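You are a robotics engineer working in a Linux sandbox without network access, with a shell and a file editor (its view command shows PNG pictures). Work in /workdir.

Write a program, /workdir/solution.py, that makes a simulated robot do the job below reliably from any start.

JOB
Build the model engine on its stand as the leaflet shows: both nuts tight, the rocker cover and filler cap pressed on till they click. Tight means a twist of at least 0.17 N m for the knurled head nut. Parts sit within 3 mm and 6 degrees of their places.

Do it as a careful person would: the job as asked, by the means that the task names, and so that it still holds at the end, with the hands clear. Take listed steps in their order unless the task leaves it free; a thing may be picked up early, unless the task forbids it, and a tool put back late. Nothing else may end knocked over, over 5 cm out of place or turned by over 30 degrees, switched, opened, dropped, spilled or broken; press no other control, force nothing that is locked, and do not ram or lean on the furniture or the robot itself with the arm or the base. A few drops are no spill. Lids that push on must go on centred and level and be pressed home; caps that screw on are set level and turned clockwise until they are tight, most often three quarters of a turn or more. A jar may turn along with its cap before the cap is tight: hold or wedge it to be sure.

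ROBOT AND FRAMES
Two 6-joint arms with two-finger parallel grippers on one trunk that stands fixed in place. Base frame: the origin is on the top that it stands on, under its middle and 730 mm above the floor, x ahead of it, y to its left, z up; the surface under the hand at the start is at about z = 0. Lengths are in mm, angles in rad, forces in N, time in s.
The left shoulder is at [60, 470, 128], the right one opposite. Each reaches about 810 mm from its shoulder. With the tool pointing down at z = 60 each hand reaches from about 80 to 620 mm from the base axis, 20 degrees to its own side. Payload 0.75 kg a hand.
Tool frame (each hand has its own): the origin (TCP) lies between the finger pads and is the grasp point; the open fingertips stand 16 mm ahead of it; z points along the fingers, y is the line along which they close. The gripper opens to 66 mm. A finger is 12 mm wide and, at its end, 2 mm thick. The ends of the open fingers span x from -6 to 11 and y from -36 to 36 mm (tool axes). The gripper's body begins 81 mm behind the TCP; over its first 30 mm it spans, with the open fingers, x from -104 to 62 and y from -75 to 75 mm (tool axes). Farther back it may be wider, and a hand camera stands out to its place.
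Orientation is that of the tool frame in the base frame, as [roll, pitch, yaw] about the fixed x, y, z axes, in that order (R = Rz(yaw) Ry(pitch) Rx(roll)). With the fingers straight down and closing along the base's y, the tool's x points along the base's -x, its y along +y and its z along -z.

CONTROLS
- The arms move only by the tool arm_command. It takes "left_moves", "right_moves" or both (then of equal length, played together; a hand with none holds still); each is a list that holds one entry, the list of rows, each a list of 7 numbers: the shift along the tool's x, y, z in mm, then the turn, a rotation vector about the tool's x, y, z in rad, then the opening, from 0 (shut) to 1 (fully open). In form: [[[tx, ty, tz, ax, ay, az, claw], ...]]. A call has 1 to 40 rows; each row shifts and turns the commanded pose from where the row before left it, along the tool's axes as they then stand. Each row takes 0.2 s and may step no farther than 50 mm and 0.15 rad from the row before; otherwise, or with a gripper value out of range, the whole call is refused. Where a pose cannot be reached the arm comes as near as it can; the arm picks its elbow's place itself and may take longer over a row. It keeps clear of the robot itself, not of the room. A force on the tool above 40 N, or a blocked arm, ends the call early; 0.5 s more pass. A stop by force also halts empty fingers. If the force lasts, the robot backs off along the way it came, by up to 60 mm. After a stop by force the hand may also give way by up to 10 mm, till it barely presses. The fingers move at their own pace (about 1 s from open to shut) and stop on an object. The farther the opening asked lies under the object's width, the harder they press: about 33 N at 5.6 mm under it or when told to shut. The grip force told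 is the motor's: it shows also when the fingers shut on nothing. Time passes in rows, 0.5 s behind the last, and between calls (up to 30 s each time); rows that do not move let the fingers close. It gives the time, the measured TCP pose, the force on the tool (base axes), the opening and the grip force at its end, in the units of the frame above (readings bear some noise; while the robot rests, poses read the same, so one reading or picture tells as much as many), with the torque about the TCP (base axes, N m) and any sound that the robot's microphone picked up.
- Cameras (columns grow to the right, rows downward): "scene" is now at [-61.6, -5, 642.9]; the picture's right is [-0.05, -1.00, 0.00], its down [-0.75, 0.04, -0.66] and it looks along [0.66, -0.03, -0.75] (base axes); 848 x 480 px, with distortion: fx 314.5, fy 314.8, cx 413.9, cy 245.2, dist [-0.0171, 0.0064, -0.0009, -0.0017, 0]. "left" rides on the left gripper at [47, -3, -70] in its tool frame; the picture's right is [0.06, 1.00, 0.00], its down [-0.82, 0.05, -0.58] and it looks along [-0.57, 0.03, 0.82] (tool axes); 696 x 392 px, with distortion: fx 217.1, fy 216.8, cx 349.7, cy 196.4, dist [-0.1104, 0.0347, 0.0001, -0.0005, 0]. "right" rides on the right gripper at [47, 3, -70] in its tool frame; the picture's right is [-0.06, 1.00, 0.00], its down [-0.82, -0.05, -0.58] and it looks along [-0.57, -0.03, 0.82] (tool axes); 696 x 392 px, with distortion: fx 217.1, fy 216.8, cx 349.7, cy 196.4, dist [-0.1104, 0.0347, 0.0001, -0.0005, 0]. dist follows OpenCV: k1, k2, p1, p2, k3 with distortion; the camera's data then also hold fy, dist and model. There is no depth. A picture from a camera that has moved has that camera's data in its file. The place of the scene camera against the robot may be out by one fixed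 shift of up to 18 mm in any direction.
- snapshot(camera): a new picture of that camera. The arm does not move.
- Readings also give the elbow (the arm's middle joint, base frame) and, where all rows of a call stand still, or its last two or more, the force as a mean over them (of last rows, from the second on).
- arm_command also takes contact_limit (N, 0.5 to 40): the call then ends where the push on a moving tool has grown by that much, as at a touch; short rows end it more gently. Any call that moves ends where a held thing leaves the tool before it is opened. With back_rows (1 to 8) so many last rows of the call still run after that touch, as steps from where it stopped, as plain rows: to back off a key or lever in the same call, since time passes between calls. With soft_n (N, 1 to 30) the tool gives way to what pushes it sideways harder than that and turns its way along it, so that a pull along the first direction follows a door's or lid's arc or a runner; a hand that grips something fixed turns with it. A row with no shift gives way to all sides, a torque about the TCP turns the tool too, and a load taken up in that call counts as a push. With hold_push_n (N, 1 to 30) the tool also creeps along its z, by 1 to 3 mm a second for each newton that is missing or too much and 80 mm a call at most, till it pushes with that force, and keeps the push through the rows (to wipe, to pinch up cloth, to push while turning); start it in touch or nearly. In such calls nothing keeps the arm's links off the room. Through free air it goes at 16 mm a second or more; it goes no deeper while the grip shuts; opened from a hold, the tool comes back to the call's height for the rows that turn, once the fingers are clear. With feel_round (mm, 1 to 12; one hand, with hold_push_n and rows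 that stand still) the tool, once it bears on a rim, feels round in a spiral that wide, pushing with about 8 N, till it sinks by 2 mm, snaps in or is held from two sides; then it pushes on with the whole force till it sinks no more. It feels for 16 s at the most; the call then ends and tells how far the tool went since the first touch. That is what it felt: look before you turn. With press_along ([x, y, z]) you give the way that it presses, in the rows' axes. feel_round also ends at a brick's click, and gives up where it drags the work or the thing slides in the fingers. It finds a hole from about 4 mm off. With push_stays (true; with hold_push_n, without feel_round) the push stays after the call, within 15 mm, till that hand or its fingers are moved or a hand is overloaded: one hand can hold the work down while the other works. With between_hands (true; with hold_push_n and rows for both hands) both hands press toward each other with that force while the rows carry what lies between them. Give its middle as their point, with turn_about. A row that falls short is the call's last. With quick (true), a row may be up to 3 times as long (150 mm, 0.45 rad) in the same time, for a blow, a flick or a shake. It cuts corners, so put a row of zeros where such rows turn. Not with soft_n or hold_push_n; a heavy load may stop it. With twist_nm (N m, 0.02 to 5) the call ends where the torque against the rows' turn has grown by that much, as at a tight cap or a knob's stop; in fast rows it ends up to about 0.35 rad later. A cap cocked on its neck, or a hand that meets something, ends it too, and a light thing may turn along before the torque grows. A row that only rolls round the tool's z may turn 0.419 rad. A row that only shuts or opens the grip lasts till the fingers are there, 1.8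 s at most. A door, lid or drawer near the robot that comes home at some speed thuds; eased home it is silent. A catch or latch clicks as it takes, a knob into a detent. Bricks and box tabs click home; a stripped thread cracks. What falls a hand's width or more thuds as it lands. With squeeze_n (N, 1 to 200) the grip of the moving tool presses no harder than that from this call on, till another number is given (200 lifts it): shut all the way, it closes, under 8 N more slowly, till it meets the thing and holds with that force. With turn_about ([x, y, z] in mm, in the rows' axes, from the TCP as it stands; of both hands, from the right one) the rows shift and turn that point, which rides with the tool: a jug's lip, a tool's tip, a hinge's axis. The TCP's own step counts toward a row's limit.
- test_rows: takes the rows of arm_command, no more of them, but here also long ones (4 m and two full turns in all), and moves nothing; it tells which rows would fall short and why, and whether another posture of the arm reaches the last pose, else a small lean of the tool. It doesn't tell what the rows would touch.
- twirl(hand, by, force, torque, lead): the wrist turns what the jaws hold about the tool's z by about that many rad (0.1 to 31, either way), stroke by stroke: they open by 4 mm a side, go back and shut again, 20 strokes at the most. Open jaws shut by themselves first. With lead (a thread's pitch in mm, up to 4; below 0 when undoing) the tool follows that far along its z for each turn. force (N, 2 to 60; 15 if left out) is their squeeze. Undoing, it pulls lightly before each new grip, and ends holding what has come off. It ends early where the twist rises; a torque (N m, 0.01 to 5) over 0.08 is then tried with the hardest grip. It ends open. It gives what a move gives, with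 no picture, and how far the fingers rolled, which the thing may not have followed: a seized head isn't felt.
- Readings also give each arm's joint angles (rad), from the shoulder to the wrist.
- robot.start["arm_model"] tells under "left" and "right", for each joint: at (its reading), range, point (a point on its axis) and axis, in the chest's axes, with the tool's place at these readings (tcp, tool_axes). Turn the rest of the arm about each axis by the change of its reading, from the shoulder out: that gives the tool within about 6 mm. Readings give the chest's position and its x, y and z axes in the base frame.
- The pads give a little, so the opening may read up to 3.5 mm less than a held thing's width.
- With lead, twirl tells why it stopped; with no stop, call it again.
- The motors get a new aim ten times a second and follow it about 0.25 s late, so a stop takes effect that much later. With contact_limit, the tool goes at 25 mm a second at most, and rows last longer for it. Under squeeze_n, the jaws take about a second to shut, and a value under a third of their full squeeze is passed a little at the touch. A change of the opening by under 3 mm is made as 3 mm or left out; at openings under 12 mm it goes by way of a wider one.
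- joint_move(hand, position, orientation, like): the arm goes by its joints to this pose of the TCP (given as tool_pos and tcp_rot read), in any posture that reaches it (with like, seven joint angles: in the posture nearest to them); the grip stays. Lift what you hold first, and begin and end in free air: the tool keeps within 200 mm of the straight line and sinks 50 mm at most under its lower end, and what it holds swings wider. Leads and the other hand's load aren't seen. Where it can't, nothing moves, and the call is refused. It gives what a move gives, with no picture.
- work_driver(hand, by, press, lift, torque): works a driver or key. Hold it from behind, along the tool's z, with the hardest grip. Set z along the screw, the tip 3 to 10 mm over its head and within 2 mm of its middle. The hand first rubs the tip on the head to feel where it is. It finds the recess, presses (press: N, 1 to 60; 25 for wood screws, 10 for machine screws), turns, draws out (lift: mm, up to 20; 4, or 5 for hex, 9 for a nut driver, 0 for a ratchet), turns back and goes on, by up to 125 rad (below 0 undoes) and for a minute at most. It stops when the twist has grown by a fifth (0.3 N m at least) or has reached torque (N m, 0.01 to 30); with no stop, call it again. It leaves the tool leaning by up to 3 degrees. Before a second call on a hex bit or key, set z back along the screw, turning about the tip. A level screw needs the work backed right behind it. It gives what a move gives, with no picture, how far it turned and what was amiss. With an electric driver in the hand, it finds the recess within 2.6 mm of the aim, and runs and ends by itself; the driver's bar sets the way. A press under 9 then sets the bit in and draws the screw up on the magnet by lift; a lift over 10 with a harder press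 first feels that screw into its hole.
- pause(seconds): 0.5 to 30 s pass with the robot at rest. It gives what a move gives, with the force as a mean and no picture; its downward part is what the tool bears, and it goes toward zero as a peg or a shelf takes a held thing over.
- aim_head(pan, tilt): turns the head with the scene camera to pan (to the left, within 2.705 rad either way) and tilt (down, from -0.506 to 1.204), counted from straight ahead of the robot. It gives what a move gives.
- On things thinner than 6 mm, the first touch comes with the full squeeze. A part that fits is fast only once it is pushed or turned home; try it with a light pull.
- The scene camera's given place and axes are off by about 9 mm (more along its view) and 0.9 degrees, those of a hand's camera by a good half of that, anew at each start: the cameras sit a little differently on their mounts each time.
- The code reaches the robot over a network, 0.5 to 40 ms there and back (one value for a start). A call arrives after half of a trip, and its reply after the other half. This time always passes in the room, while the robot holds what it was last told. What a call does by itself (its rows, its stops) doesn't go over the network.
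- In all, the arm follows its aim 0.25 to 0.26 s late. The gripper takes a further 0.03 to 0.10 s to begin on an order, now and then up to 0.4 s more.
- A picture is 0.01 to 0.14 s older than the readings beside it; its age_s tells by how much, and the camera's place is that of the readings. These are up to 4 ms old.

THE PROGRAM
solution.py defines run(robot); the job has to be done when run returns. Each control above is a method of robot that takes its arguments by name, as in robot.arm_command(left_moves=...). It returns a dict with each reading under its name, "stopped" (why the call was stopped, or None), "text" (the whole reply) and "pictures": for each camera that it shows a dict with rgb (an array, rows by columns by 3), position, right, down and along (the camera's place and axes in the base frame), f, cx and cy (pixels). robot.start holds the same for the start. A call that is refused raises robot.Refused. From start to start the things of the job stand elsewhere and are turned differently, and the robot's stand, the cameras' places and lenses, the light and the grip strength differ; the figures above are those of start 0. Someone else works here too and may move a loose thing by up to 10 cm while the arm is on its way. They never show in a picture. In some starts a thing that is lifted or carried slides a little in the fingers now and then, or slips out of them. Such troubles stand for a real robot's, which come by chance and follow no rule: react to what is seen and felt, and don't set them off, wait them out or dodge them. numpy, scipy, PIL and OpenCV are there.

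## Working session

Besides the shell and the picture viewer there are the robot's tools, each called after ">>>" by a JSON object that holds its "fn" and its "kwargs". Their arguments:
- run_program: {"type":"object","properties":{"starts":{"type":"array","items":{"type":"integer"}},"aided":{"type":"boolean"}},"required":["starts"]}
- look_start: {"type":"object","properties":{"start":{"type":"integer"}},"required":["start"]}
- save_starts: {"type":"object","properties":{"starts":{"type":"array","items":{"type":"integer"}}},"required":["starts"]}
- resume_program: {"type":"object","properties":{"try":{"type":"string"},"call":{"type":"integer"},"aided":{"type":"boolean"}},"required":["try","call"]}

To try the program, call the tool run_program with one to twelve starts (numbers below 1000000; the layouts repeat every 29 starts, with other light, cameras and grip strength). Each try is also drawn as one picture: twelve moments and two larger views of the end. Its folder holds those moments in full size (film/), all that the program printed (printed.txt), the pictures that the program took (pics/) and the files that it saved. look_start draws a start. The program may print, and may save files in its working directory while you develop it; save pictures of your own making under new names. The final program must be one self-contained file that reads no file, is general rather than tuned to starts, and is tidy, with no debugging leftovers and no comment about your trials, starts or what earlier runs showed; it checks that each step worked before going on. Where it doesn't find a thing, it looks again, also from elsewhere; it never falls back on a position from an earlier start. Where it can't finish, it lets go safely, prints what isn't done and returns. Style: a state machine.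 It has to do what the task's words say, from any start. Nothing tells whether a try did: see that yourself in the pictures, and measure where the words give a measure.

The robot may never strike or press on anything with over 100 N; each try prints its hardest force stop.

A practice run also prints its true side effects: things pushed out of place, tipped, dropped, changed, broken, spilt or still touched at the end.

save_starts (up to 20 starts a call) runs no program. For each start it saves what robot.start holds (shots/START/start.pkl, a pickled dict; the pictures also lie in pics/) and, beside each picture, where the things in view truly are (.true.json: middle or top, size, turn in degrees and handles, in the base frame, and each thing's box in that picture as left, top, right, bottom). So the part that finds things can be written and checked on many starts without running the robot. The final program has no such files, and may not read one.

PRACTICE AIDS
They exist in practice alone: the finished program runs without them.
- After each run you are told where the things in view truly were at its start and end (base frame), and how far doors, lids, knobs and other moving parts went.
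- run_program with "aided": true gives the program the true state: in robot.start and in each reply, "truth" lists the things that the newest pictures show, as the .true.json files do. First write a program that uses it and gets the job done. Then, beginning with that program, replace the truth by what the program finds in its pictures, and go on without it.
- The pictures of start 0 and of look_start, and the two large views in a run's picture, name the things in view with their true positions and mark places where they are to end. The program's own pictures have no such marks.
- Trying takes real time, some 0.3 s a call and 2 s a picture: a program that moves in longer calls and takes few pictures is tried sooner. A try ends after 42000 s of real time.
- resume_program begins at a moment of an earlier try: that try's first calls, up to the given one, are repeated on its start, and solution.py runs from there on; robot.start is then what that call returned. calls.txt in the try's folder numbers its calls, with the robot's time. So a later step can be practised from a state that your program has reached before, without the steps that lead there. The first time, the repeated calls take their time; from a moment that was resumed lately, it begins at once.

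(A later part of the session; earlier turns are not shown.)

>>> {"fn": "run_program", "kwargs": {"starts": [121,124,125,127,131,139,141,143,146,149,155,161], "aided": true}}

```text
start 121: the program ran to its end; ended at 1188 s after 1096 calls; force stops 0; side effects: none; picture: runs/041_start121/film.png
truly, at the start (base frame, mm): engine display stand middle [259.0, -91.0, 69.0], turned -170.0 degrees; model engine block middle [433.0, -74.0, 30.0], turned 77.0 degrees; model piston middle [517.0, 294.0, 21.0], turned -101.0 degrees; model piston middle [374.0, 61.0, 21.0], turned -173.0 degrees; model piston middle [235.0, 20.0, 21.0], turned -78.0 degrees; model piston middle [243.0, 217.0, 21.0], turned 91.0 degrees; model head gasket middle [392.0, 165.0, 19.0], turned -90.0 degrees; model cylinder head middle [461.0, -252.0, 28.0], turned -90.0 degrees; model air cleaner middle [265.0, -386.0, 18.0], turned -114.0 degrees; model exhaust stack middle [382.0, -416.0, 39.0], turned -176.0 degrees; model radiator core middle [452.0, 283.0, 54.0], turned -90.0 degrees; model oil filter middle [302.0, 279.0, 26.0], turned 116.0 degrees; knurled head nut middle [247.0, 140.0, 16.0], turned -87.0 degrees; knurled head nut middle [517.0, -371.0, 16.0], turned 173.0 degrees; model rocker cover middle [269.0, -221.0, 21.0], turned 137.0 degrees; model filler cap middle [223.0, -332.0, 16.0], turned 22.0 degrees
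truly, at the end (base frame, mm): engine display stand middle [251.0, -82.0, 68.0], turned 177.0 degrees; model engine block middle [244.0, -82.0, 73.0], turned -3.0 degrees; model head gasket middle [242.0, -81.0, 95.0], turned 177.0 degrees; model cylinder head middle [242.0, -86.0, 115.0], turned 177.0 degrees; model air cleaner middle [240.0, -125.0, 133.0], turned -43.0 degrees; model exhaust stack middle [216.0, -42.0, 141.0], turned -104.0 degrees; model radiator core middle [340.0, -86.0, 70.0], turned -3.0 degrees; model oil filter middle [297.0, -42.0, 41.0], turned 87.0 degrees; knurled head nut middle [298.0, -84.0, 123.0], turned -95.0 degrees; knurled head nut middle [186.0, -78.0, 122.0], turned 143.0 degrees; model rocker cover middle [242.0, -82.0, 128.0], turned -3.0 degrees; model filler cap middle [242.0, -82.0, 139.0], turned 63.0 degrees; silicone tub middle [647.0, 443.0, 50.0], turned -76.0 degrees; yellow resin bottle middle [677.0, -477.0, 63.0], turned -98.0 degrees; teal resin bottle middle [647.0, -572.0, 63.0], turned -118.0 degrees; engine project board middle [362.0, -47.0, 12.0], turned -90.0 degrees
LEFT []

start 124: the program ran to its end; ended at 1210 s after 1052 calls; force stops 0; side effects: none; picture: runs/041_start124/film.png
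truly, at the start (base frame, mm): engine display stand middle [362.0, -39.0, 70.0], turned -90.0 degrees; model engine block middle [467.0, 125.0, 30.0], turned 85.0 degrees; model piston middle [403.0, 349.0, 12.0], turned 107.0 degrees; model piston middle [203.0, 161.0, 21.0], turned 36.0 degrees; model piston middle [465.0, 324.0, 21.0], turned 96.0 degrees; model piston middle [219.0, 260.0, 21.0], turned -129.0 degrees; model head gasket middle [392.0, 165.0, 19.0], turned -90.0 degrees; model cylinder head middle [461.0, -252.0, 28.0], turned -90.0 degrees; model air cleaner middle [236.0, -68.0, 18.0], turned 119.0 degrees; model exhaust stack middle [248.0, -338.0, 39.0], turned -129.0 degrees; model radiator core middle [452.0, 283.0, 54.0], turned -90.0 degrees; model oil filter middle [549.0, 289.0, 10.0], turned 103.0 degrees; knurled head nut middle [407.0, -351.0, 16.0], turned 11.0 degrees; knurled head nut middle [347.0, -220.0, 16.0], turned -17.0 degrees; model rocker cover middle [286.0, -394.0, 21.0], turned 2.0 degrees; model filler cap middle [455.0, -360.0, 16.0], turned 136.0 degrees
truly, at the end (base frame, mm): engine display stand middle [364.0, -40.0, 70.0], turned -91.0 degrees; model engine block middle [364.0, -47.0, 74.0], turned 89.0 degrees; model head gasket middle [363.0, -48.0, 96.0], turned -91.0 degrees; model cylinder head middle [368.0, -48.0, 116.0], turned -91.0 degrees; model air cleaner middle [408.0, -49.0, 134.0], turned 132.0 degrees; model exhaust stack middle [326.0, -75.0, 143.0], turned -117.0 degrees; model radiator core middle [365.0, 49.0, 70.0], turned -91.0 degrees; model oil filter middle [323.0, 5.0, 42.0], turned -62.0 degrees; knurled head nut middle [362.0, -104.0, 124.0], turned -22.0 degrees; knurled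 head nut middle [365.0, 8.0, 124.0], turned 4.0 degrees; model rocker cover middle [364.0, -48.0, 129.0], turned 89.0 degrees; model filler cap middle [364.0, -48.0, 141.0], turned 180.0 degrees; yellow resin bottle middle [677.0, -477.0, 63.0], turned -98.0 degrees; silicone tub middle [647.0, 443.0, 50.0], turned -76.0 degrees; teal resin bottle middle [647.0, -572.0, 63.0], turned -118.0 degrees; engine project board middle [362.0, -47.0, 12.0], turned -90.0 degrees
LEFT []

start 125: the program ran to its end; ended at 1080 s after 1024 calls; force stops 0; side effects: none; picture: runs/041_start125/film.png
truly, at the start (base frame, mm): engine display stand middle [362.0, -39.0, 70.0], turned -90.0 degrees; model engine block middle [477.0, 165.0, 30.0], turned -90.0 degrees; model piston middle [279.0, 264.0, 21.0], turned -113.0 degrees; model piston middle [406.0, 360.0, 10.0], turned -177.0 degrees; model piston middle [177.0, 125.0, 10.0], turned 82.0 degrees; model piston middle [277.0, 40.0, 21.0], turned 155.0 degrees; model head gasket middle [392.0, 165.0, 19.0], turned -90.0 degrees; model cylinder head middle [461.0, -252.0, 28.0], turned -90.0 degrees; model air cleaner middle [365.0, -426.0, 18.0], turned 12.0 degrees; model exhaust stack middle [415.0, -423.0, 39.0], turned 21.0 degrees; model radiator core middle [452.0, 283.0, 54.0], turned -90.0 degrees; model oil filter middle [291.0, 211.0, 26.0], turned 175.0 degrees; knurled head nut middle [225.0, 21.0, 16.0], turned -80.0 degrees; knurled head nut middle [487.0, -416.0, 16.0], turned 138.0 degrees; model rocker cover middle [258.0, -331.0, 21.0], turned 41.0 degrees; model filler cap middle [275.0, -63.0, 16.0], turned -123.0 degrees
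truly, at the end (base frame, mm): engine display stand middle [361.0, -39.0, 70.0], turned -90.0 degrees; model engine block middle [360.0, -46.0, 74.0], turned 90.0 degrees; model head gasket middle [360.0, -46.0, 96.0], turned -90.0 degrees; model cylinder head middle [364.0, -47.0, 116.0], turned -90.0 degrees; model air cleaner middle [404.0, -46.0, 134.0], turned 12.0 degrees; model exhaust stack middle [322.0, -75.0, 143.0], turned 64.0 degrees; model radiator core middle [360.0, 50.0, 70.0], turned -90.0 degrees; model oil filter middle [319.0, 5.0, 42.0], turned 54.0 degrees; knurled head nut middle [360.0, 9.0, 124.0], turned -72.0 degrees; knurled head nut middle [361.0, -103.0, 124.0], turned 177.0 degrees; model rocker cover middle [360.0, -47.0, 129.0], turned 90.0 degrees; model filler cap middle [360.0, -47.0, 141.0], turned -168.0 degrees; silicone tub middle [647.0, 443.0, 50.0], turned -76.0 degrees; yellow resin bottle middle [677.0, -477.0, 63.0], turned -98.0 degrees; teal resin bottle middle [647.0, -572.0, 63.0], turned -118.0 degrees; engine project board middle [362.0, -47.0, 12.0], turned -90.0 degrees
LEFT []

start 127: the program ran to its end; ended at 1188 s after 1027 calls; force stops 0; side effects: none; picture: runs/041_start127/film.png
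truly, at the start (base frame, mm): engine display stand middle [390.0, -52.0, 70.0], turned -69.0 degrees; model engine block middle [477.0, 165.0, 30.0], turned -90.0 degrees; model piston middle [406.0, 353.0, 10.0], turned -9.0 degrees; model piston middle [323.0, 106.0, 21.0], turned -124.0 degrees; model piston middle [352.0, 277.0, 21.0], turned -47.0 degrees; model piston middle [217.0, 47.0, 21.0], turned 153.0 degrees; model head gasket middle [392.0, 165.0, 19.0], turned -90.0 degrees; model cylinder head middle [461.0, -252.0, 28.0], turned -90.0 degrees; model air cleaner middle [295.0, -397.0, 18.0], turned 28.0 degrees; model exhaust stack middle [315.0, -210.0, 39.0], turned -90.0 degrees; model radiator core middle [452.0, 283.0, 54.0], turned -90.0 degrees; model oil filter middle [217.0, 199.0, 26.0], turned 131.0 degrees; knurled head nut middle [204.0, -37.0, 16.0], turned -104.0 degrees; knurled head nut middle [269.0, -119.0, 16.0], turned -102.0 degrees; model rocker cover middle [410.0, -437.0, 19.0], turned -33.0 degrees; model filler cap middle [345.0, -298.0, 16.0], turned -35.0 degrees
truly, at the end (base frame, mm): engine display stand middle [364.0, -66.0, 70.0], turned -64.0 degrees; model engine block middle [367.0, -73.0, 74.0], turned -64.0 degrees; model piston middle [351.0, -39.0, 82.0], turned 178.0 degrees; model piston middle [372.0, -84.0, 75.0], turned -169.0 degrees; model piston middle [362.0, -62.0, 75.0], turned -73.0 degrees; model piston middle [383.0, -107.0, 82.0], turned -168.0 degrees; model head gasket middle [367.0, -73.0, 96.0], turned -65.0 degrees; model cylinder head middle [371.0, -72.0, 116.0], turned -65.0 degrees; model air cleaner middle [407.0, -55.0, 134.0], turned 63.0 degrees; model exhaust stack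 middle [345.0, -116.0, 143.0], turned -80.0 degrees; model radiator core middle [325.0, 14.0, 70.0], turned -64.0 degrees; model oil filter middle [307.0, -45.0, 42.0], turned 66.0 degrees; knurled head nut middle [343.0, -23.0, 124.0], turned -108.0 degrees; knurled head nut middle [392.0, -124.0, 124.0], turned -132.0 degrees; model rocker cover middle [367.0, -74.0, 129.0], turned 115.0 degrees; model filler cap middle [367.0, -74.0, 141.0], turned -11.0 degrees
LEFT [] stopped in row 8 (right hand): the held thing left the tool; the commanded pose is now the measured one

start 131: the program ran to its end; ended at 1091 s after 911 calls; force stops 0; side effects: none; picture: runs/041_start131/film.png
truly, at the start (base frame, mm): engine display stand middle [356.0, -42.0, 70.0], turned -90.0 degrees; model engine block middle [471.0, 162.0, 30.0], turned -90.0 degrees; model piston middle [232.0, 288.0, 21.0], turned 110.0 degrees; model piston middle [236.0, 205.0, 21.0], turned -80.0 degrees; model piston middle [287.0, 287.0, 21.0], turned 154.0 degrees; model piston middle [222.0, 67.0, 21.0], turned -40.0 degrees; model head gasket middle [386.0, 162.0, 19.0], turned -90.0 degrees; model cylinder head middle [455.0, -255.0, 28.0], turned -90.0 degrees; model air cleaner middle [462.0, -383.0, 18.0], turned -73.0 degrees; model exhaust stack middle [370.0, -303.0, 39.0], turned 48.0 degrees; model radiator core middle [446.0, 280.0, 54.0], turned -90.0 degrees; model oil filter middle [538.0, 352.0, 17.0], turned 69.0 degrees; knurled head nut middle [224.0, -41.0, 16.0], turned -8.0 degrees; knurled head nut middle [261.0, -83.0, 16.0], turned -116.0 degrees; model rocker cover middle [245.0, -323.0, 21.0], turned 84.0 degrees; model filler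 cap middle [327.0, -308.0, 16.0], turned -7.0 degrees
truly, at the end (base frame, mm): engine display stand middle [356.0, -42.0, 70.0], turned -89.0 degrees; model engine block middle [356.0, -51.0, 74.0], turned 91.0 degrees; model head gasket middle [356.0, -49.0, 96.0], turned -89.0 degrees; model cylinder head middle [359.0, -50.0, 116.0], turned -89.0 degrees; model air cleaner middle [400.0, -49.0, 134.0], turned -57.0 degrees; model exhaust stack middle [318.0, -78.0, 143.0], turned 80.0 degrees; model radiator core middle [355.0, 47.0, 70.0], turned -89.0 degrees; model oil filter middle [313.0, 1.0, 42.0], turned 24.0 degrees; knurled head nut middle [355.0, 6.0, 124.0], turned -35.0 degrees; knurled head nut middle [357.0, -106.0, 124.0], turned -123.0 degrees; model rocker cover middle [356.0, -50.0, 129.0], turned 91.0 degrees; model filler cap middle [356.0, -50.0, 141.0], turned 36.0 degrees; engine project board middle [356.0, -50.0, 12.0], turned -90.0 degrees; silicone tub middle [647.0, 443.0, 50.0], turned -76.0 degrees; yellow resin bottle middle [677.0, -477.0, 63.0], turned -98.0 degrees; teal resin bottle middle [647.0, -572.0, 63.0], turned -118.0 degrees
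LEFT []

start 139: the program ran to its end; ended at 1025 s after 866 calls; force stops 0; side effects: none; picture: runs/041_start139/film.png
truly, at the start (base frame, mm): engine display stand middle [288.0, -28.0, 70.0], turned 17.0 degrees; model engine block middle [477.0, 165.0, 30.0], turned -90.0 degrees; model piston middle [500.0, 317.0, 21.0], turned 53.0 degrees; model piston middle [441.0, 332.0, 21.0], turned 116.0 degrees; model piston middle [258.0, 94.0, 21.0], turned 180.0 degrees; model piston middle [508.0, 267.0, 21.0], turned -147.0 degrees; model head gasket middle [392.0, 165.0, 19.0], turned -90.0 degrees; model cylinder head middle [461.0, -252.0, 28.0], turned -90.0 degrees; model air cleaner middle [214.0, -343.0, 18.0], turned -113.0 degrees; model exhaust stack middle [383.0, -252.0, 39.0], turned 49.0 degrees; model radiator core middle [452.0, 283.0, 54.0], turned -90.0 degrees; model oil filter middle [208.0, 164.0, 26.0], turned -113.0 degrees; knurled head nut middle [269.0, -141.0, 16.0], turned 92.0 degrees; knurled head nut middle [470.0, -400.0, 16.0], turned 117.0 degrees; model rocker cover middle [340.0, -387.0, 21.0], turned 16.0 degrees; model filler cap middle [490.0, -359.0, 16.0], turned -177.0 degrees
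truly, at the end (base frame, mm): engine display stand middle [291.0, -33.0, 70.0], turned 15.0 degrees; model engine block middle [299.0, -32.0, 74.0], turned -165.0 degrees; model piston middle [311.0, -28.0, 75.0], turned -98.0 degrees; model piston middle [287.0, -35.0, 75.0], turned 178.0 degrees; model piston middle [263.0, -41.0, 82.0], turned -88.0 degrees; model piston middle [336.0, -22.0, 82.0], turned -114.0 degrees; model head gasket middle [299.0, -32.0, 96.0], turned -165.0 degrees; model cylinder head middle [298.0, -28.0, 116.0], turned 15.0 degrees; model air cleaner middle [288.0, 11.0, 134.0], turned 137.0 degrees; model exhaust stack middle [336.0, -62.0, 143.0], turned 64.0 degrees; model radiator core middle [206.0, -56.0, 70.0], turned 15.0 degrees; model oil filter middle [259.0, -85.0, 42.0], turned -88.0 degrees; knurled head nut middle [245.0, -46.0, 124.0], turned -152.0 degrees; knurled head nut middle [353.0, -17.0, 124.0], turned 150.0 degrees; model rocker cover middle [299.0, -32.0, 129.0], turned 15.0 degrees; model filler cap middle [299.0, -32.0, 141.0], turned -145.0 degrees
LEFT [] the exhaust stack is out of reach

start 141: the program ran to its end; ended at 970 s after 896 calls; force stops 0; side effects: none; picture: runs/041_start141/film.png
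truly, at the start (base frame, mm): engine display stand middle [349.0, -21.0, 70.0], turned -91.0 degrees; model engine block middle [470.0, 180.0, 30.0], turned -91.0 degrees; model piston middle [269.0, 207.0, 21.0], turned -42.0 degrees; model piston middle [243.0, 38.0, 21.0], turned -80.0 degrees; model piston middle [235.0, -3.0, 21.0], turned 83.0 degrees; model piston middle [244.0, 80.0, 21.0], turned 17.0 degrees; model head gasket middle [385.0, 182.0, 19.0], turned -91.0 degrees; model cylinder head middle [443.0, -237.0, 28.0], turned -91.0 degrees; model air cleaner middle [301.0, -319.0, 18.0], turned -41.0 degrees; model exhaust stack middle [429.0, -330.0, 39.0], turned -24.0 degrees; model radiator core middle [448.0, 298.0, 54.0], turned -91.0 degrees; model oil filter middle [334.0, 334.0, 26.0], turned -57.0 degrees; knurled head nut middle [299.0, -444.0, 7.0], turned 114.0 degrees; knurled head nut middle [243.0, -346.0, 16.0], turned 168.0 degrees; model rocker cover middle [222.0, -68.0, 21.0], turned 163.0 degrees; model filler cap middle [309.0, -375.0, 16.0], turned -176.0 degrees
truly, at the end (base frame, mm): engine display stand middle [350.0, -22.0, 70.0], turned -90.0 degrees; model engine block middle [350.0, -30.0, 74.0], turned 90.0 degrees; model head gasket middle [350.0, -30.0, 96.0], turned -91.0 degrees; model cylinder head middle [354.0, -30.0, 116.0], turned -90.0 degrees; model air cleaner middle [394.0, -30.0, 134.0], turned -56.0 degrees; model exhaust stack middle [312.0, -59.0, 143.0], turned 7.0 degrees; model radiator core middle [350.0, 67.0, 70.0], turned -90.0 degrees; model oil filter middle [308.0, 22.0, 42.0], turned -12.0 degrees; knurled head nut middle [349.0, -86.0, 124.0], turned 148.0 degrees; knurled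 head nut middle [350.0, 26.0, 124.0], turned -168.0 degrees; model rocker cover middle [350.0, -30.0, 129.0], turned 90.0 degrees; model filler cap middle [350.0, -30.0, 141.0], turned -130.0 degrees; silicone tub middle [647.0, 443.0, 50.0], turned -76.0 degrees; yellow resin bottle middle [677.0, -477.0, 63.0], turned -98.0 degrees; teal resin bottle middle [647.0, -572.0, 63.0], turned -118.0 degrees; engine project board middle [349.0, -29.0, 12.0], turned -91.0 degrees
LEFT []

start 143: the program ran to its end; ended at 2260 s after 1222 calls; force stops 0; side effects: none; picture: runs/041_start143/film.png
truly, at the start (base frame, mm): engine display stand middle [352.0, -41.0, 70.0], turned -91.0 degrees; model engine block middle [469.0, 162.0, 30.0], turned -91.0 degrees; model piston middle [262.0, 198.0, 21.0], turned 138.0 degrees; model piston middle [202.0, 81.0, 21.0], turned 127.0 degrees; model piston middle [239.0, 138.0, 21.0], turned 31.0 degrees; model piston middle [271.0, 321.0, 21.0], turned -174.0 degrees; model head gasket middle [384.0, 162.0, 19.0], turned -91.0 degrees; model cylinder head middle [449.0, -255.0, 28.0], turned -91.0 degrees; model air cleaner middle [248.0, -34.0, 18.0], turned 9.0 degrees; model exhaust stack middle [498.0, -386.0, 39.0], turned -120.0 degrees; model radiator core middle [445.0, 280.0, 54.0], turned -91.0 degrees; model oil filter middle [258.0, 63.0, 26.0], turned -97.0 degrees; knurled head nut middle [230.0, -391.0, 16.0], turned 25.0 degrees; knurled head nut middle [394.0, -428.0, 16.0], turned -147.0 degrees; model rocker cover middle [205.0, -311.0, 21.0], turned -135.0 degrees; model filler cap middle [230.0, 18.0, 16.0], turned -104.0 degrees
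truly, at the end (base frame, mm): engine display stand middle [352.0, -41.0, 70.0], turned -91.0 degrees; model engine block middle [352.0, -49.0, 74.0], turned 89.0 degrees; model piston middle [352.0, -36.0, 75.0], turned 138.0 degrees; model piston middle [353.0, -11.0, 82.0], turned 77.0 degrees; model piston middle [351.0, -86.0, 83.0], turned 41.0 degrees; model piston middle [352.0, -61.0, 75.0], turned 177.0 degrees; model head gasket middle [352.0, -49.0, 96.0], turned -91.0 degrees; model cylinder head middle [476.0, -114.0, 21.0], turned -87.0 degrees; model air cleaner middle [248.0, -34.0, 18.0], turned 9.0 degrees; model exhaust stack middle [498.0, -386.0, 39.0], turned -120.0 degrees; model radiator core middle [354.0, 47.0, 70.0], turned -91.0 degrees; model oil filter middle [311.0, 4.0, 42.0], turned -147.0 degrees; knurled head nut middle [230.0, -391.0, 16.0], turned 25.0 degrees; knurled head nut middle [394.0, -428.0, 16.0], turned -147.0 degrees; model rocker cover middle [205.0, -311.0, 21.0], turned -135.0 degrees; model filler cap middle [230.0, 18.0, 16.0], turned -104.0 degrees
LEFT ['head', 'nut', 'nut', 'rocker cover', 'filler cap', 'exhaust stack', 'air cleaner'] no head was found

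start 146: the program ran to its end; ended at 1102 s after 1006 calls; force stops 1, the hardest at 40 N; side effects: none; picture: runs/041_start146/film.png
truly, at the start (base frame, mm): engine display stand middle [362.0, -39.0, 70.0], turned -90.0 degrees; model engine block middle [477.0, 165.0, 30.0], turned -90.0 degrees; model piston middle [537.0, 209.0, 12.0], turned 149.0 degrees; model piston middle [245.0, 355.0, 10.0], turned 3.0 degrees; model piston middle [462.0, 353.0, 10.0], turned 179.0 degrees; model piston middle [206.0, 103.0, 21.0], turned -42.0 degrees; model head gasket middle [392.0, 165.0, 19.0], turned -90.0 degrees; model cylinder head middle [461.0, -252.0, 28.0], turned -90.0 degrees; model air cleaner middle [353.0, -255.0, 18.0], turned 146.0 degrees; model exhaust stack middle [335.0, -387.0, 39.0], turned -18.0 degrees; model radiator core middle [452.0, 283.0, 54.0], turned -90.0 degrees; model oil filter middle [288.0, 197.0, 26.0], turned 82.0 degrees; knurled head nut middle [242.0, -359.0, 16.0], turned 175.0 degrees; knurled head nut middle [380.0, -359.0, 16.0], turned -161.0 degrees; model rocker cover middle [234.0, -62.0, 21.0], turned -122.0 degrees; model filler cap middle [500.0, -445.0, 7.0], turned -148.0 degrees
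truly, at the end (base frame, mm): engine display stand middle [359.0, -43.0, 70.0], turned -92.0 degrees; model engine block middle [358.0, -50.0, 74.0], turned 88.0 degrees; model head gasket middle [358.0, -52.0, 96.0], turned -93.0 degrees; model cylinder head middle [363.0, -52.0, 116.0], turned -93.0 degrees; model air cleaner middle [403.0, -53.0, 134.0], turned 129.0 degrees; model exhaust stack middle [319.0, -78.0, 143.0], turned 25.0 degrees; model radiator core middle [362.0, 46.0, 70.0], turned -92.0 degrees; model oil filter middle [319.0, 2.0, 42.0], turned -54.0 degrees; knurled head nut middle [361.0, 5.0, 124.0], turned -160.0 degrees; knurled head nut middle [356.0, -107.0, 124.0], turned -124.0 degrees; model rocker cover middle [359.0, -52.0, 129.0], turned -92.0 degrees; model filler cap middle [359.0, -52.0, 141.0], turned -30.0 degrees; silicone tub middle [647.0, 443.0, 50.0], turned -76.0 degrees; yellow resin bottle middle [677.0, -477.0, 63.0], turned -98.0 degrees; engine project board middle [362.0, -47.0, 12.0], turned -90.0 degrees; teal resin bottle middle [647.0, -572.0, 63.0], turned -118.0 degrees
LEFT [] stopped in row 3 (right hand): the force on the tool passed its limit at 40 N (the readings are from after the stop); the commanded pose is now the measured one

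start 149: the program ran to its end; ended at 1072 s after 1013 calls; force stops 0; side effects: none; picture: runs/041_start149/film.png
truly, at the start (base frame, mm): engine display stand middle [352.0, -36.0, 70.0], turned -89.0 degrees; model engine block middle [462.0, 103.0, 30.0], turned -102.0 degrees; model piston middle [540.0, 292.0, 12.0], turned -35.0 degrees; model piston middle [202.0, -86.0, 21.0], turned 20.0 degrees; model piston middle [259.0, 329.0, 21.0], turned -45.0 degrees; model piston middle [505.0, 253.0, 21.0], turned 89.0 degrees; model head gasket middle [380.0, 168.0, 19.0], turned -89.0 degrees; model cylinder head middle [453.0, -248.0, 28.0], turned -89.0 degrees; model air cleaner middle [425.0, -430.0, 16.0], turned 118.0 degrees; model exhaust stack middle [296.0, -247.0, 39.0], turned -60.0 degrees; model radiator core middle [438.0, 286.0, 54.0], turned -89.0 degrees; model oil filter middle [206.0, 268.0, 26.0], turned 94.0 degrees; knurled head nut middle [225.0, 2.0, 16.0], turned 129.0 degrees; knurled head nut middle [204.0, 80.0, 16.0], turned -25.0 degrees; model rocker cover middle [205.0, -304.0, 21.0], turned 104.0 degrees; model filler cap middle [358.0, -244.0, 16.0], turned -55.0 degrees
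truly, at the end (base frame, mm): engine display stand middle [350.0, -36.0, 70.0], turned -88.0 degrees; model engine block middle [350.0, -44.0, 74.0], turned -88.0 degrees; model head gasket middle [350.0, -43.0, 96.0], turned -88.0 degrees; model cylinder head middle [354.0, -43.0, 116.0], turned -88.0 degrees; model air cleaner middle [394.0, -42.0, 134.0], turned -140.0 degrees; model exhaust stack middle [313.0, -72.0, 143.0], turned -42.0 degrees; model radiator core middle [347.0, 53.0, 70.0], turned -88.0 degrees; model oil filter middle [309.0, -1.0, 45.0], turned 7.0 degrees; knurled head nut middle [349.0, 12.0, 124.0], turned 127.0 degrees; knurled head nut middle [352.0, -100.0, 124.0], turned 13.0 degrees; model rocker cover middle [350.0, -43.0, 129.0], turned 92.0 degrees; model filler cap middle [350.0, -43.0, 141.0], turned -36.0 degrees; silicone tub middle [647.0, 443.0, 50.0], turned -76.0 degrees; yellow resin bottle middle [677.0, -477.0, 63.0], turned -98.0 degrees; teal resin bottle middle [647.0, -572.0, 63.0], turned -118.0 degrees; engine project board middle [352.0, -44.0, 12.0], turned -89.0 degrees
LEFT [] stopped in row 7 (right hand): the held thing left the tool; the commanded pose is now the measured one

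start 155: the program ran to its end; ended at 1228 s after 1080 calls; force stops 0; side effects: none; picture: runs/041_start155/film.png
truly, at the start (base frame, mm): engine display stand middle [405.0, -30.0, 70.0], turned 95.0 degrees; model engine block middle [477.0, 165.0, 30.0], turned -90.0 degrees; model piston middle [466.0, 349.0, 10.0], turned 1.0 degrees; model piston middle [541.0, 286.0, 12.0], turned -168.0 degrees; model piston middle [218.0, -52.0, 21.0], turned 65.0 degrees; model piston middle [242.0, 173.0, 21.0], turned 54.0 degrees; model head gasket middle [392.0, 165.0, 19.0], turned -90.0 degrees; model cylinder head middle [461.0, -252.0, 28.0], turned -90.0 degrees; model air cleaner middle [259.0, -400.0, 18.0], turned -180.0 degrees; model exhaust stack middle [335.0, -375.0, 39.0], turned 38.0 degrees; model radiator core middle [452.0, 283.0, 54.0], turned -90.0 degrees; model oil filter middle [315.0, 267.0, 26.0], turned -76.0 degrees; knurled head nut middle [277.0, -113.0, 16.0], turned -80.0 degrees; knurled head nut middle [246.0, -344.0, 16.0], turned -23.0 degrees; model rocker cover middle [490.0, -378.0, 21.0], turned 124.0 degrees; model filler cap middle [310.0, -271.0, 16.0], turned -131.0 degrees
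truly, at the end (base frame, mm): engine display stand middle [388.0, -24.0, 70.0], turned 94.0 degrees; model engine block middle [387.0, -16.0, 74.0], turned -86.0 degrees; model head gasket middle [388.0, -16.0, 96.0], turned -86.0 degrees; model cylinder head middle [384.0, -16.0, 116.0], turned 94.0 degrees; model air cleaner middle [344.0, -19.0, 134.0], turned -11.0 degrees; model exhaust stack middle [423.0, 15.0, 143.0], turned 71.0 degrees; model radiator core middle [394.0, -112.0, 70.0], turned -86.0 degrees; model oil filter middle [434.0, -64.0, 42.0], turned -118.0 degrees; knurled head nut middle [384.0, 40.0, 124.0], turned -86.0 degrees; knurled head nut middle [391.0, -72.0, 124.0], turned -41.0 degrees; model rocker cover middle [388.0, -16.0, 129.0], turned -86.0 degrees; model filler cap middle [388.0, -16.0, 141.0], turned -113.0 degrees; silicone tub middle [647.0, 443.0, 50.0], turned -76.0 degrees; engine project board middle [362.0, -46.0, 12.0], turned -90.0 degrees; yellow resin bottle middle [677.0, -477.0, 63.0], turned -98.0 degrees; teal resin bottle middle [647.0, -572.0, 63.0], turned -118.0 degrees
LEFT []

start 161: the program ran to its end; ended at 1082 s after 926 calls; force stops 0; side effects: none; picture: runs/041_start161/film.png
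truly, at the start (base frame, mm): engine display stand middle [404.0, -28.0, 70.0], turned -84.0 degrees; model engine block middle [477.0, 165.0, 30.0], turned -90.0 degrees; model piston middle [175.0, 49.0, 10.0], turned -93.0 degrees; model piston middle [473.0, 317.0, 21.0], turned 147.0 degrees; model piston middle [371.0, 325.0, 21.0], turned -106.0 degrees; model piston middle [249.0, 328.0, 21.0], turned -39.0 degrees; model head gasket middle [392.0, 165.0, 19.0], turned -90.0 degrees; model cylinder head middle [461.0, -252.0, 28.0], turned -90.0 degrees; model air cleaner middle [428.0, -446.0, 14.0], turned -90.0 degrees; model exhaust stack middle [287.0, -419.0, 39.0], turned -27.0 degrees; model radiator core middle [452.0, 283.0, 54.0], turned -90.0 degrees; model oil filter middle [529.0, 345.0, 17.0], turned -101.0 degrees; knurled head nut middle [332.0, -176.0, 16.0], turned 115.0 degrees; knurled head nut middle [371.0, -220.0, 16.0], turned -38.0 degrees; model rocker cover middle [219.0, -320.0, 21.0], turned 118.0 degrees; model filler cap middle [248.0, -6.0, 16.0], turned -5.0 degrees
truly, at the end (base frame, mm): engine display stand middle [359.0, -22.0, 70.0], turned -86.0 degrees; model engine block middle [360.0, -30.0, 74.0], turned -86.0 degrees; model head gasket middle [359.0, -30.0, 96.0], turned -86.0 degrees; model cylinder head middle [362.0, -30.0, 116.0], turned -86.0 degrees; model air cleaner middle [403.0, -27.0, 134.0], turned 19.0 degrees; model exhaust stack middle [323.0, -60.0, 143.0], turned 22.0 degrees; model radiator core middle [353.0, 66.0, 70.0], turned -86.0 degrees; model oil filter middle [314.0, 19.0, 42.0], turned -157.0 degrees; knurled head nut middle [356.0, 26.0, 124.0], turned 123.0 degrees; knurled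 head nut middle [363.0, -86.0, 124.0], turned -31.0 degrees; model rocker cover middle [359.0, -30.0, 129.0], turned 94.0 degrees; model filler cap middle [359.0, -30.0, 141.0], turned -107.0 degrees; engine project board middle [362.0, -47.0, 12.0], turned -90.0 degrees; yellow resin bottle middle [677.0, -477.0, 63.0], turned -98.0 degrees; teal resin bottle middle [647.0, -572.0, 63.0], turned -118.0 degrees; silicone tub middle [647.0, 443.0, 50.0], turned -76.0 degrees
LEFT []
```

```bash
cd /workdir; for d in runs/041_*; do echo $d; dev/brief.sh $(basename $d) | grep -E "SEARCH|RIM|!!|END|Given|Error|CRASH|POP|force" | cut -c1-330; done
```

```text
runs/041_start121
++++++ SEARCH[27,t57]i+i+i+i+i+i+i+ii+i+iiiiiiii+
[470] gasket l2.3 [30,31] a t11.4/0.0 RIM0.9 a t5.2/0.4 t1.2/0.8 t-2.1/1.5 t-4.4/3.1 t-1.2/0.1 t-5.7/0.4 t-10.1/1.1 t-11.1/1.8 t-15.2/2.9 |0.75[0.5 0.1 1.8 0.1 0. -0. ]
[1056] cleaner r0.5 [0,1] aaa RIM0.3 aa end -0.2 [0.1 1.1] 0.4 |0.62 FINISH[1095,t1185]
END 1096 1188.4 3087 63
runs/041_start124
++++++ SEARCH[27,t55]i+i+i+i+i+ii+i+ii+ii+iii+
[511] piston l1.3 [9,10] aaa RIM0.7 a end 16.0 [0.3 -0.2] 0.1 |0.95
[648] nut r1.4 [10,10] a RIM0.8 aa end 6.7 [-0.1 0.] 0.0.,.,,.,.,.,.,,., STOP[735] the torque grew by th, T0.23,0.2,0.18,0.33] |0.75[-0. -0.1 2.2 -0.2 0. 0. ]
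[875] r cover r1.0 [0,0] aa RIM0.0 a SNAP end -0.1 [0.4 1.2] 0.2 |0.93
[1004] cleaner r1.1 [10,10]  SEARCH[1008,t1165]i+
END 1052 1209.8 3379 65
runs/041_start125
++++++ SEARCH[27,t55]i+i+i+i+i+i+i+i+i+i+
[364] piston r0.5 [0,0]  SEARCH[369,t360]i+
[913] ler cap l1.8 [20,20] aaaa RIM0.7 a SNAP end -0.7 [-0.3 3.2] 0.1 |0.96
[955] t stack r0.5 [1,0] a RIM-2.5 a end -2.8 [1.4 1.1] 0.1 |0.66
END 1024 1079.6 3169 56
runs/041_start127
++++++ SEARCH[27,t55]i+i+i+i+i+i+i+ii+i+iiii+
[146] block l3.0 [30,30]  STOP[157] the held thing left t !!stopped in row 6 (left hand): the held thing left the tool; t RECOVER[157,t231] SEARCH[162,t237]+
[615] nut r1.2 [10,10] aa RIM1.5 a RIM0.3 a end 6.3 [0.5 0.4] 0.0.,.,,.,.,,.,,.,,.,.,., STOP[728] the held thing left t, T0.11,0.23,0.25,0.26] |0.74
[978] cleaner r1.0 [10,10]  THUD !!stopped in row 8 (right hand): the held thing left the tool;  RECOVER[990,t1148] SEARCH[995,t1153]i+
END 1027 1188.1 3421 67
runs/041_start131
++++++ SEARCH[27,t55]i+i+i+i+i+i+i+i+i+ii+
[86]  filter l2.0 [20,20] a RIM-2.1 aa end -0.9 [0.8 0.2] 0.1 |0.76
[264] piston l1.6 [20,20]  SEARCH[269,t302]ii+
END 911 1090.8 2969 51
runs/041_start139
++++++ SEARCH[27,t55]i+i+i+i+i+ii+i+i+i+i+
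[728] ler cap r0.5 [0,1] aaa SNAP end 0.7 [-0. -0.4] 0.1 |0.89 !!the exhaust stack is out of reach RECOVER[774,t926] SEARCH[774,t926]ii+
END 866 1024.5 2764 54
runs/041_start141
++++++ SEARCH[27,t54]i+i+i+i+i+i+ii+i+i+i+
END 896 969.6 2946 47
runs/041_start143
++++++ SEARCH[27,t55]i+i+i+i+i+i+i+i+i+ii+
[334] piston l1.3 [10,10]  SEARCH[339,t304]iiiiiiiiiiiiiiiiiiiiiiiiiiiiiiiiiiiiiiiiiiiii
[579] piston l1.6 [19,20] a end 15.7 [-0.4 0.5] 0.0 |0.96 SEARCH[611,t870]i+
[659] gasket l1.7 [20,20] aaaa t4.7/0.7 t3.8/0.9 t3.8/0.3 t2.8/0.4 t3.0/0.6 t1.2/0.3 t-0.7/0.6 t0.2/4.8 t12.1/0.3 RIM1.6 aaa t5.3/0.4 t-1.0/0.3 t-5.7/0.9 t-11.8/0.6 |0.91
[748] head r0.9 [0,0]  STOP[761] the held thing left t !!stopped in row 10 (right hand): the held thing left the tool; RECOVER[761,t1059] SEARCH[766,t1064]iiiiiiiiiiiiiiiiiiiiiiiiiiiiiiiiiiiiiiiiiiiii !!no head was found RECOVER[1000,t1686] SEARCH[1003,t1691]iiiiiiiiiiiiiiiiiiiiiiiiiiiiiiiiiiiiiiiiiiiii !!no head was found RECOV
Given up (no head was found). Not done: head, nut, nut, rocker cover, filler cap, exhaust stack, air cleaner
END 1222 2260.4 3150 272
runs/041_start146
++++++ SEARCH[27,t54]i+i+i+i+i+i+i+i+i+ii+
[269] piston l1.8 [20,20] a end 15.0 [-0.8 -1.1] 0.1 STOP[305] the force on the tool !!stopped in row 3 (right hand): the force on the tool passed i RECOVER[305,t329] |0.96
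END 1006 1102.1 3366 53
runs/041_start149
++++++ SEARCH[27,t56]i+i+i+i+i+i+i+i+i+i+
[93]  filter l1.9 [20,20]  STOP[107] the held thing left t !!stopped in row 4 (left hand): the held thing left the tool; t RECOVER[107,t161] |0.54 |0.57
[212] piston r0.7 [1,0]  STOP[225] the held thing left t !!stopped in row 7 (right hand): the held thing left the tool;  RECOVER[225,t243] SEARCH[230,t248]i+
END 1013 1072.5 2912 55
runs/041_start155
++++++ SEARCH[27,t56]i+i+i+i+i+i+i+i+i+i+
[530] gasket l1.7 [20,20] aaaaaa t5.7/0.6 t0.5/0.3 t-4.9/2.7 t-4.7/2.2 t-10.8/6.7 t-5.3/1.0 t-8.6/2.3 t-11.5/3.8 t-7.0/5.4 RIM-10.3 aaaaaa t5.0/0.1 t0.9/1.2 t-1.9/1.8 t-6.6/1.6 t-13.9/2.5 |0.86[-0.1 0.1 2.3 -0.1 0.1 -0.2]
END 1080 1227.6 3770 58
runs/041_start161
++++++ SEARCH[27,t54]i+i+i+i+i+i+i+i+i+i+
[234] piston l1.5 [19,20]  SEARCH[239,t310]i+
[526] nut r1.7 [20,20] aaa RIM2.1 aa end 7.1 [-0.1 0.3] 0.1.,,.,.,.,,.,.,., STOP[616] the torque grew by th,, T0.24,0.22,0.25,0.26] |0.79[-0.3 -0.1 1.9 -0.4 0.1 0. ]
END 926 1082.0 3155 57
```

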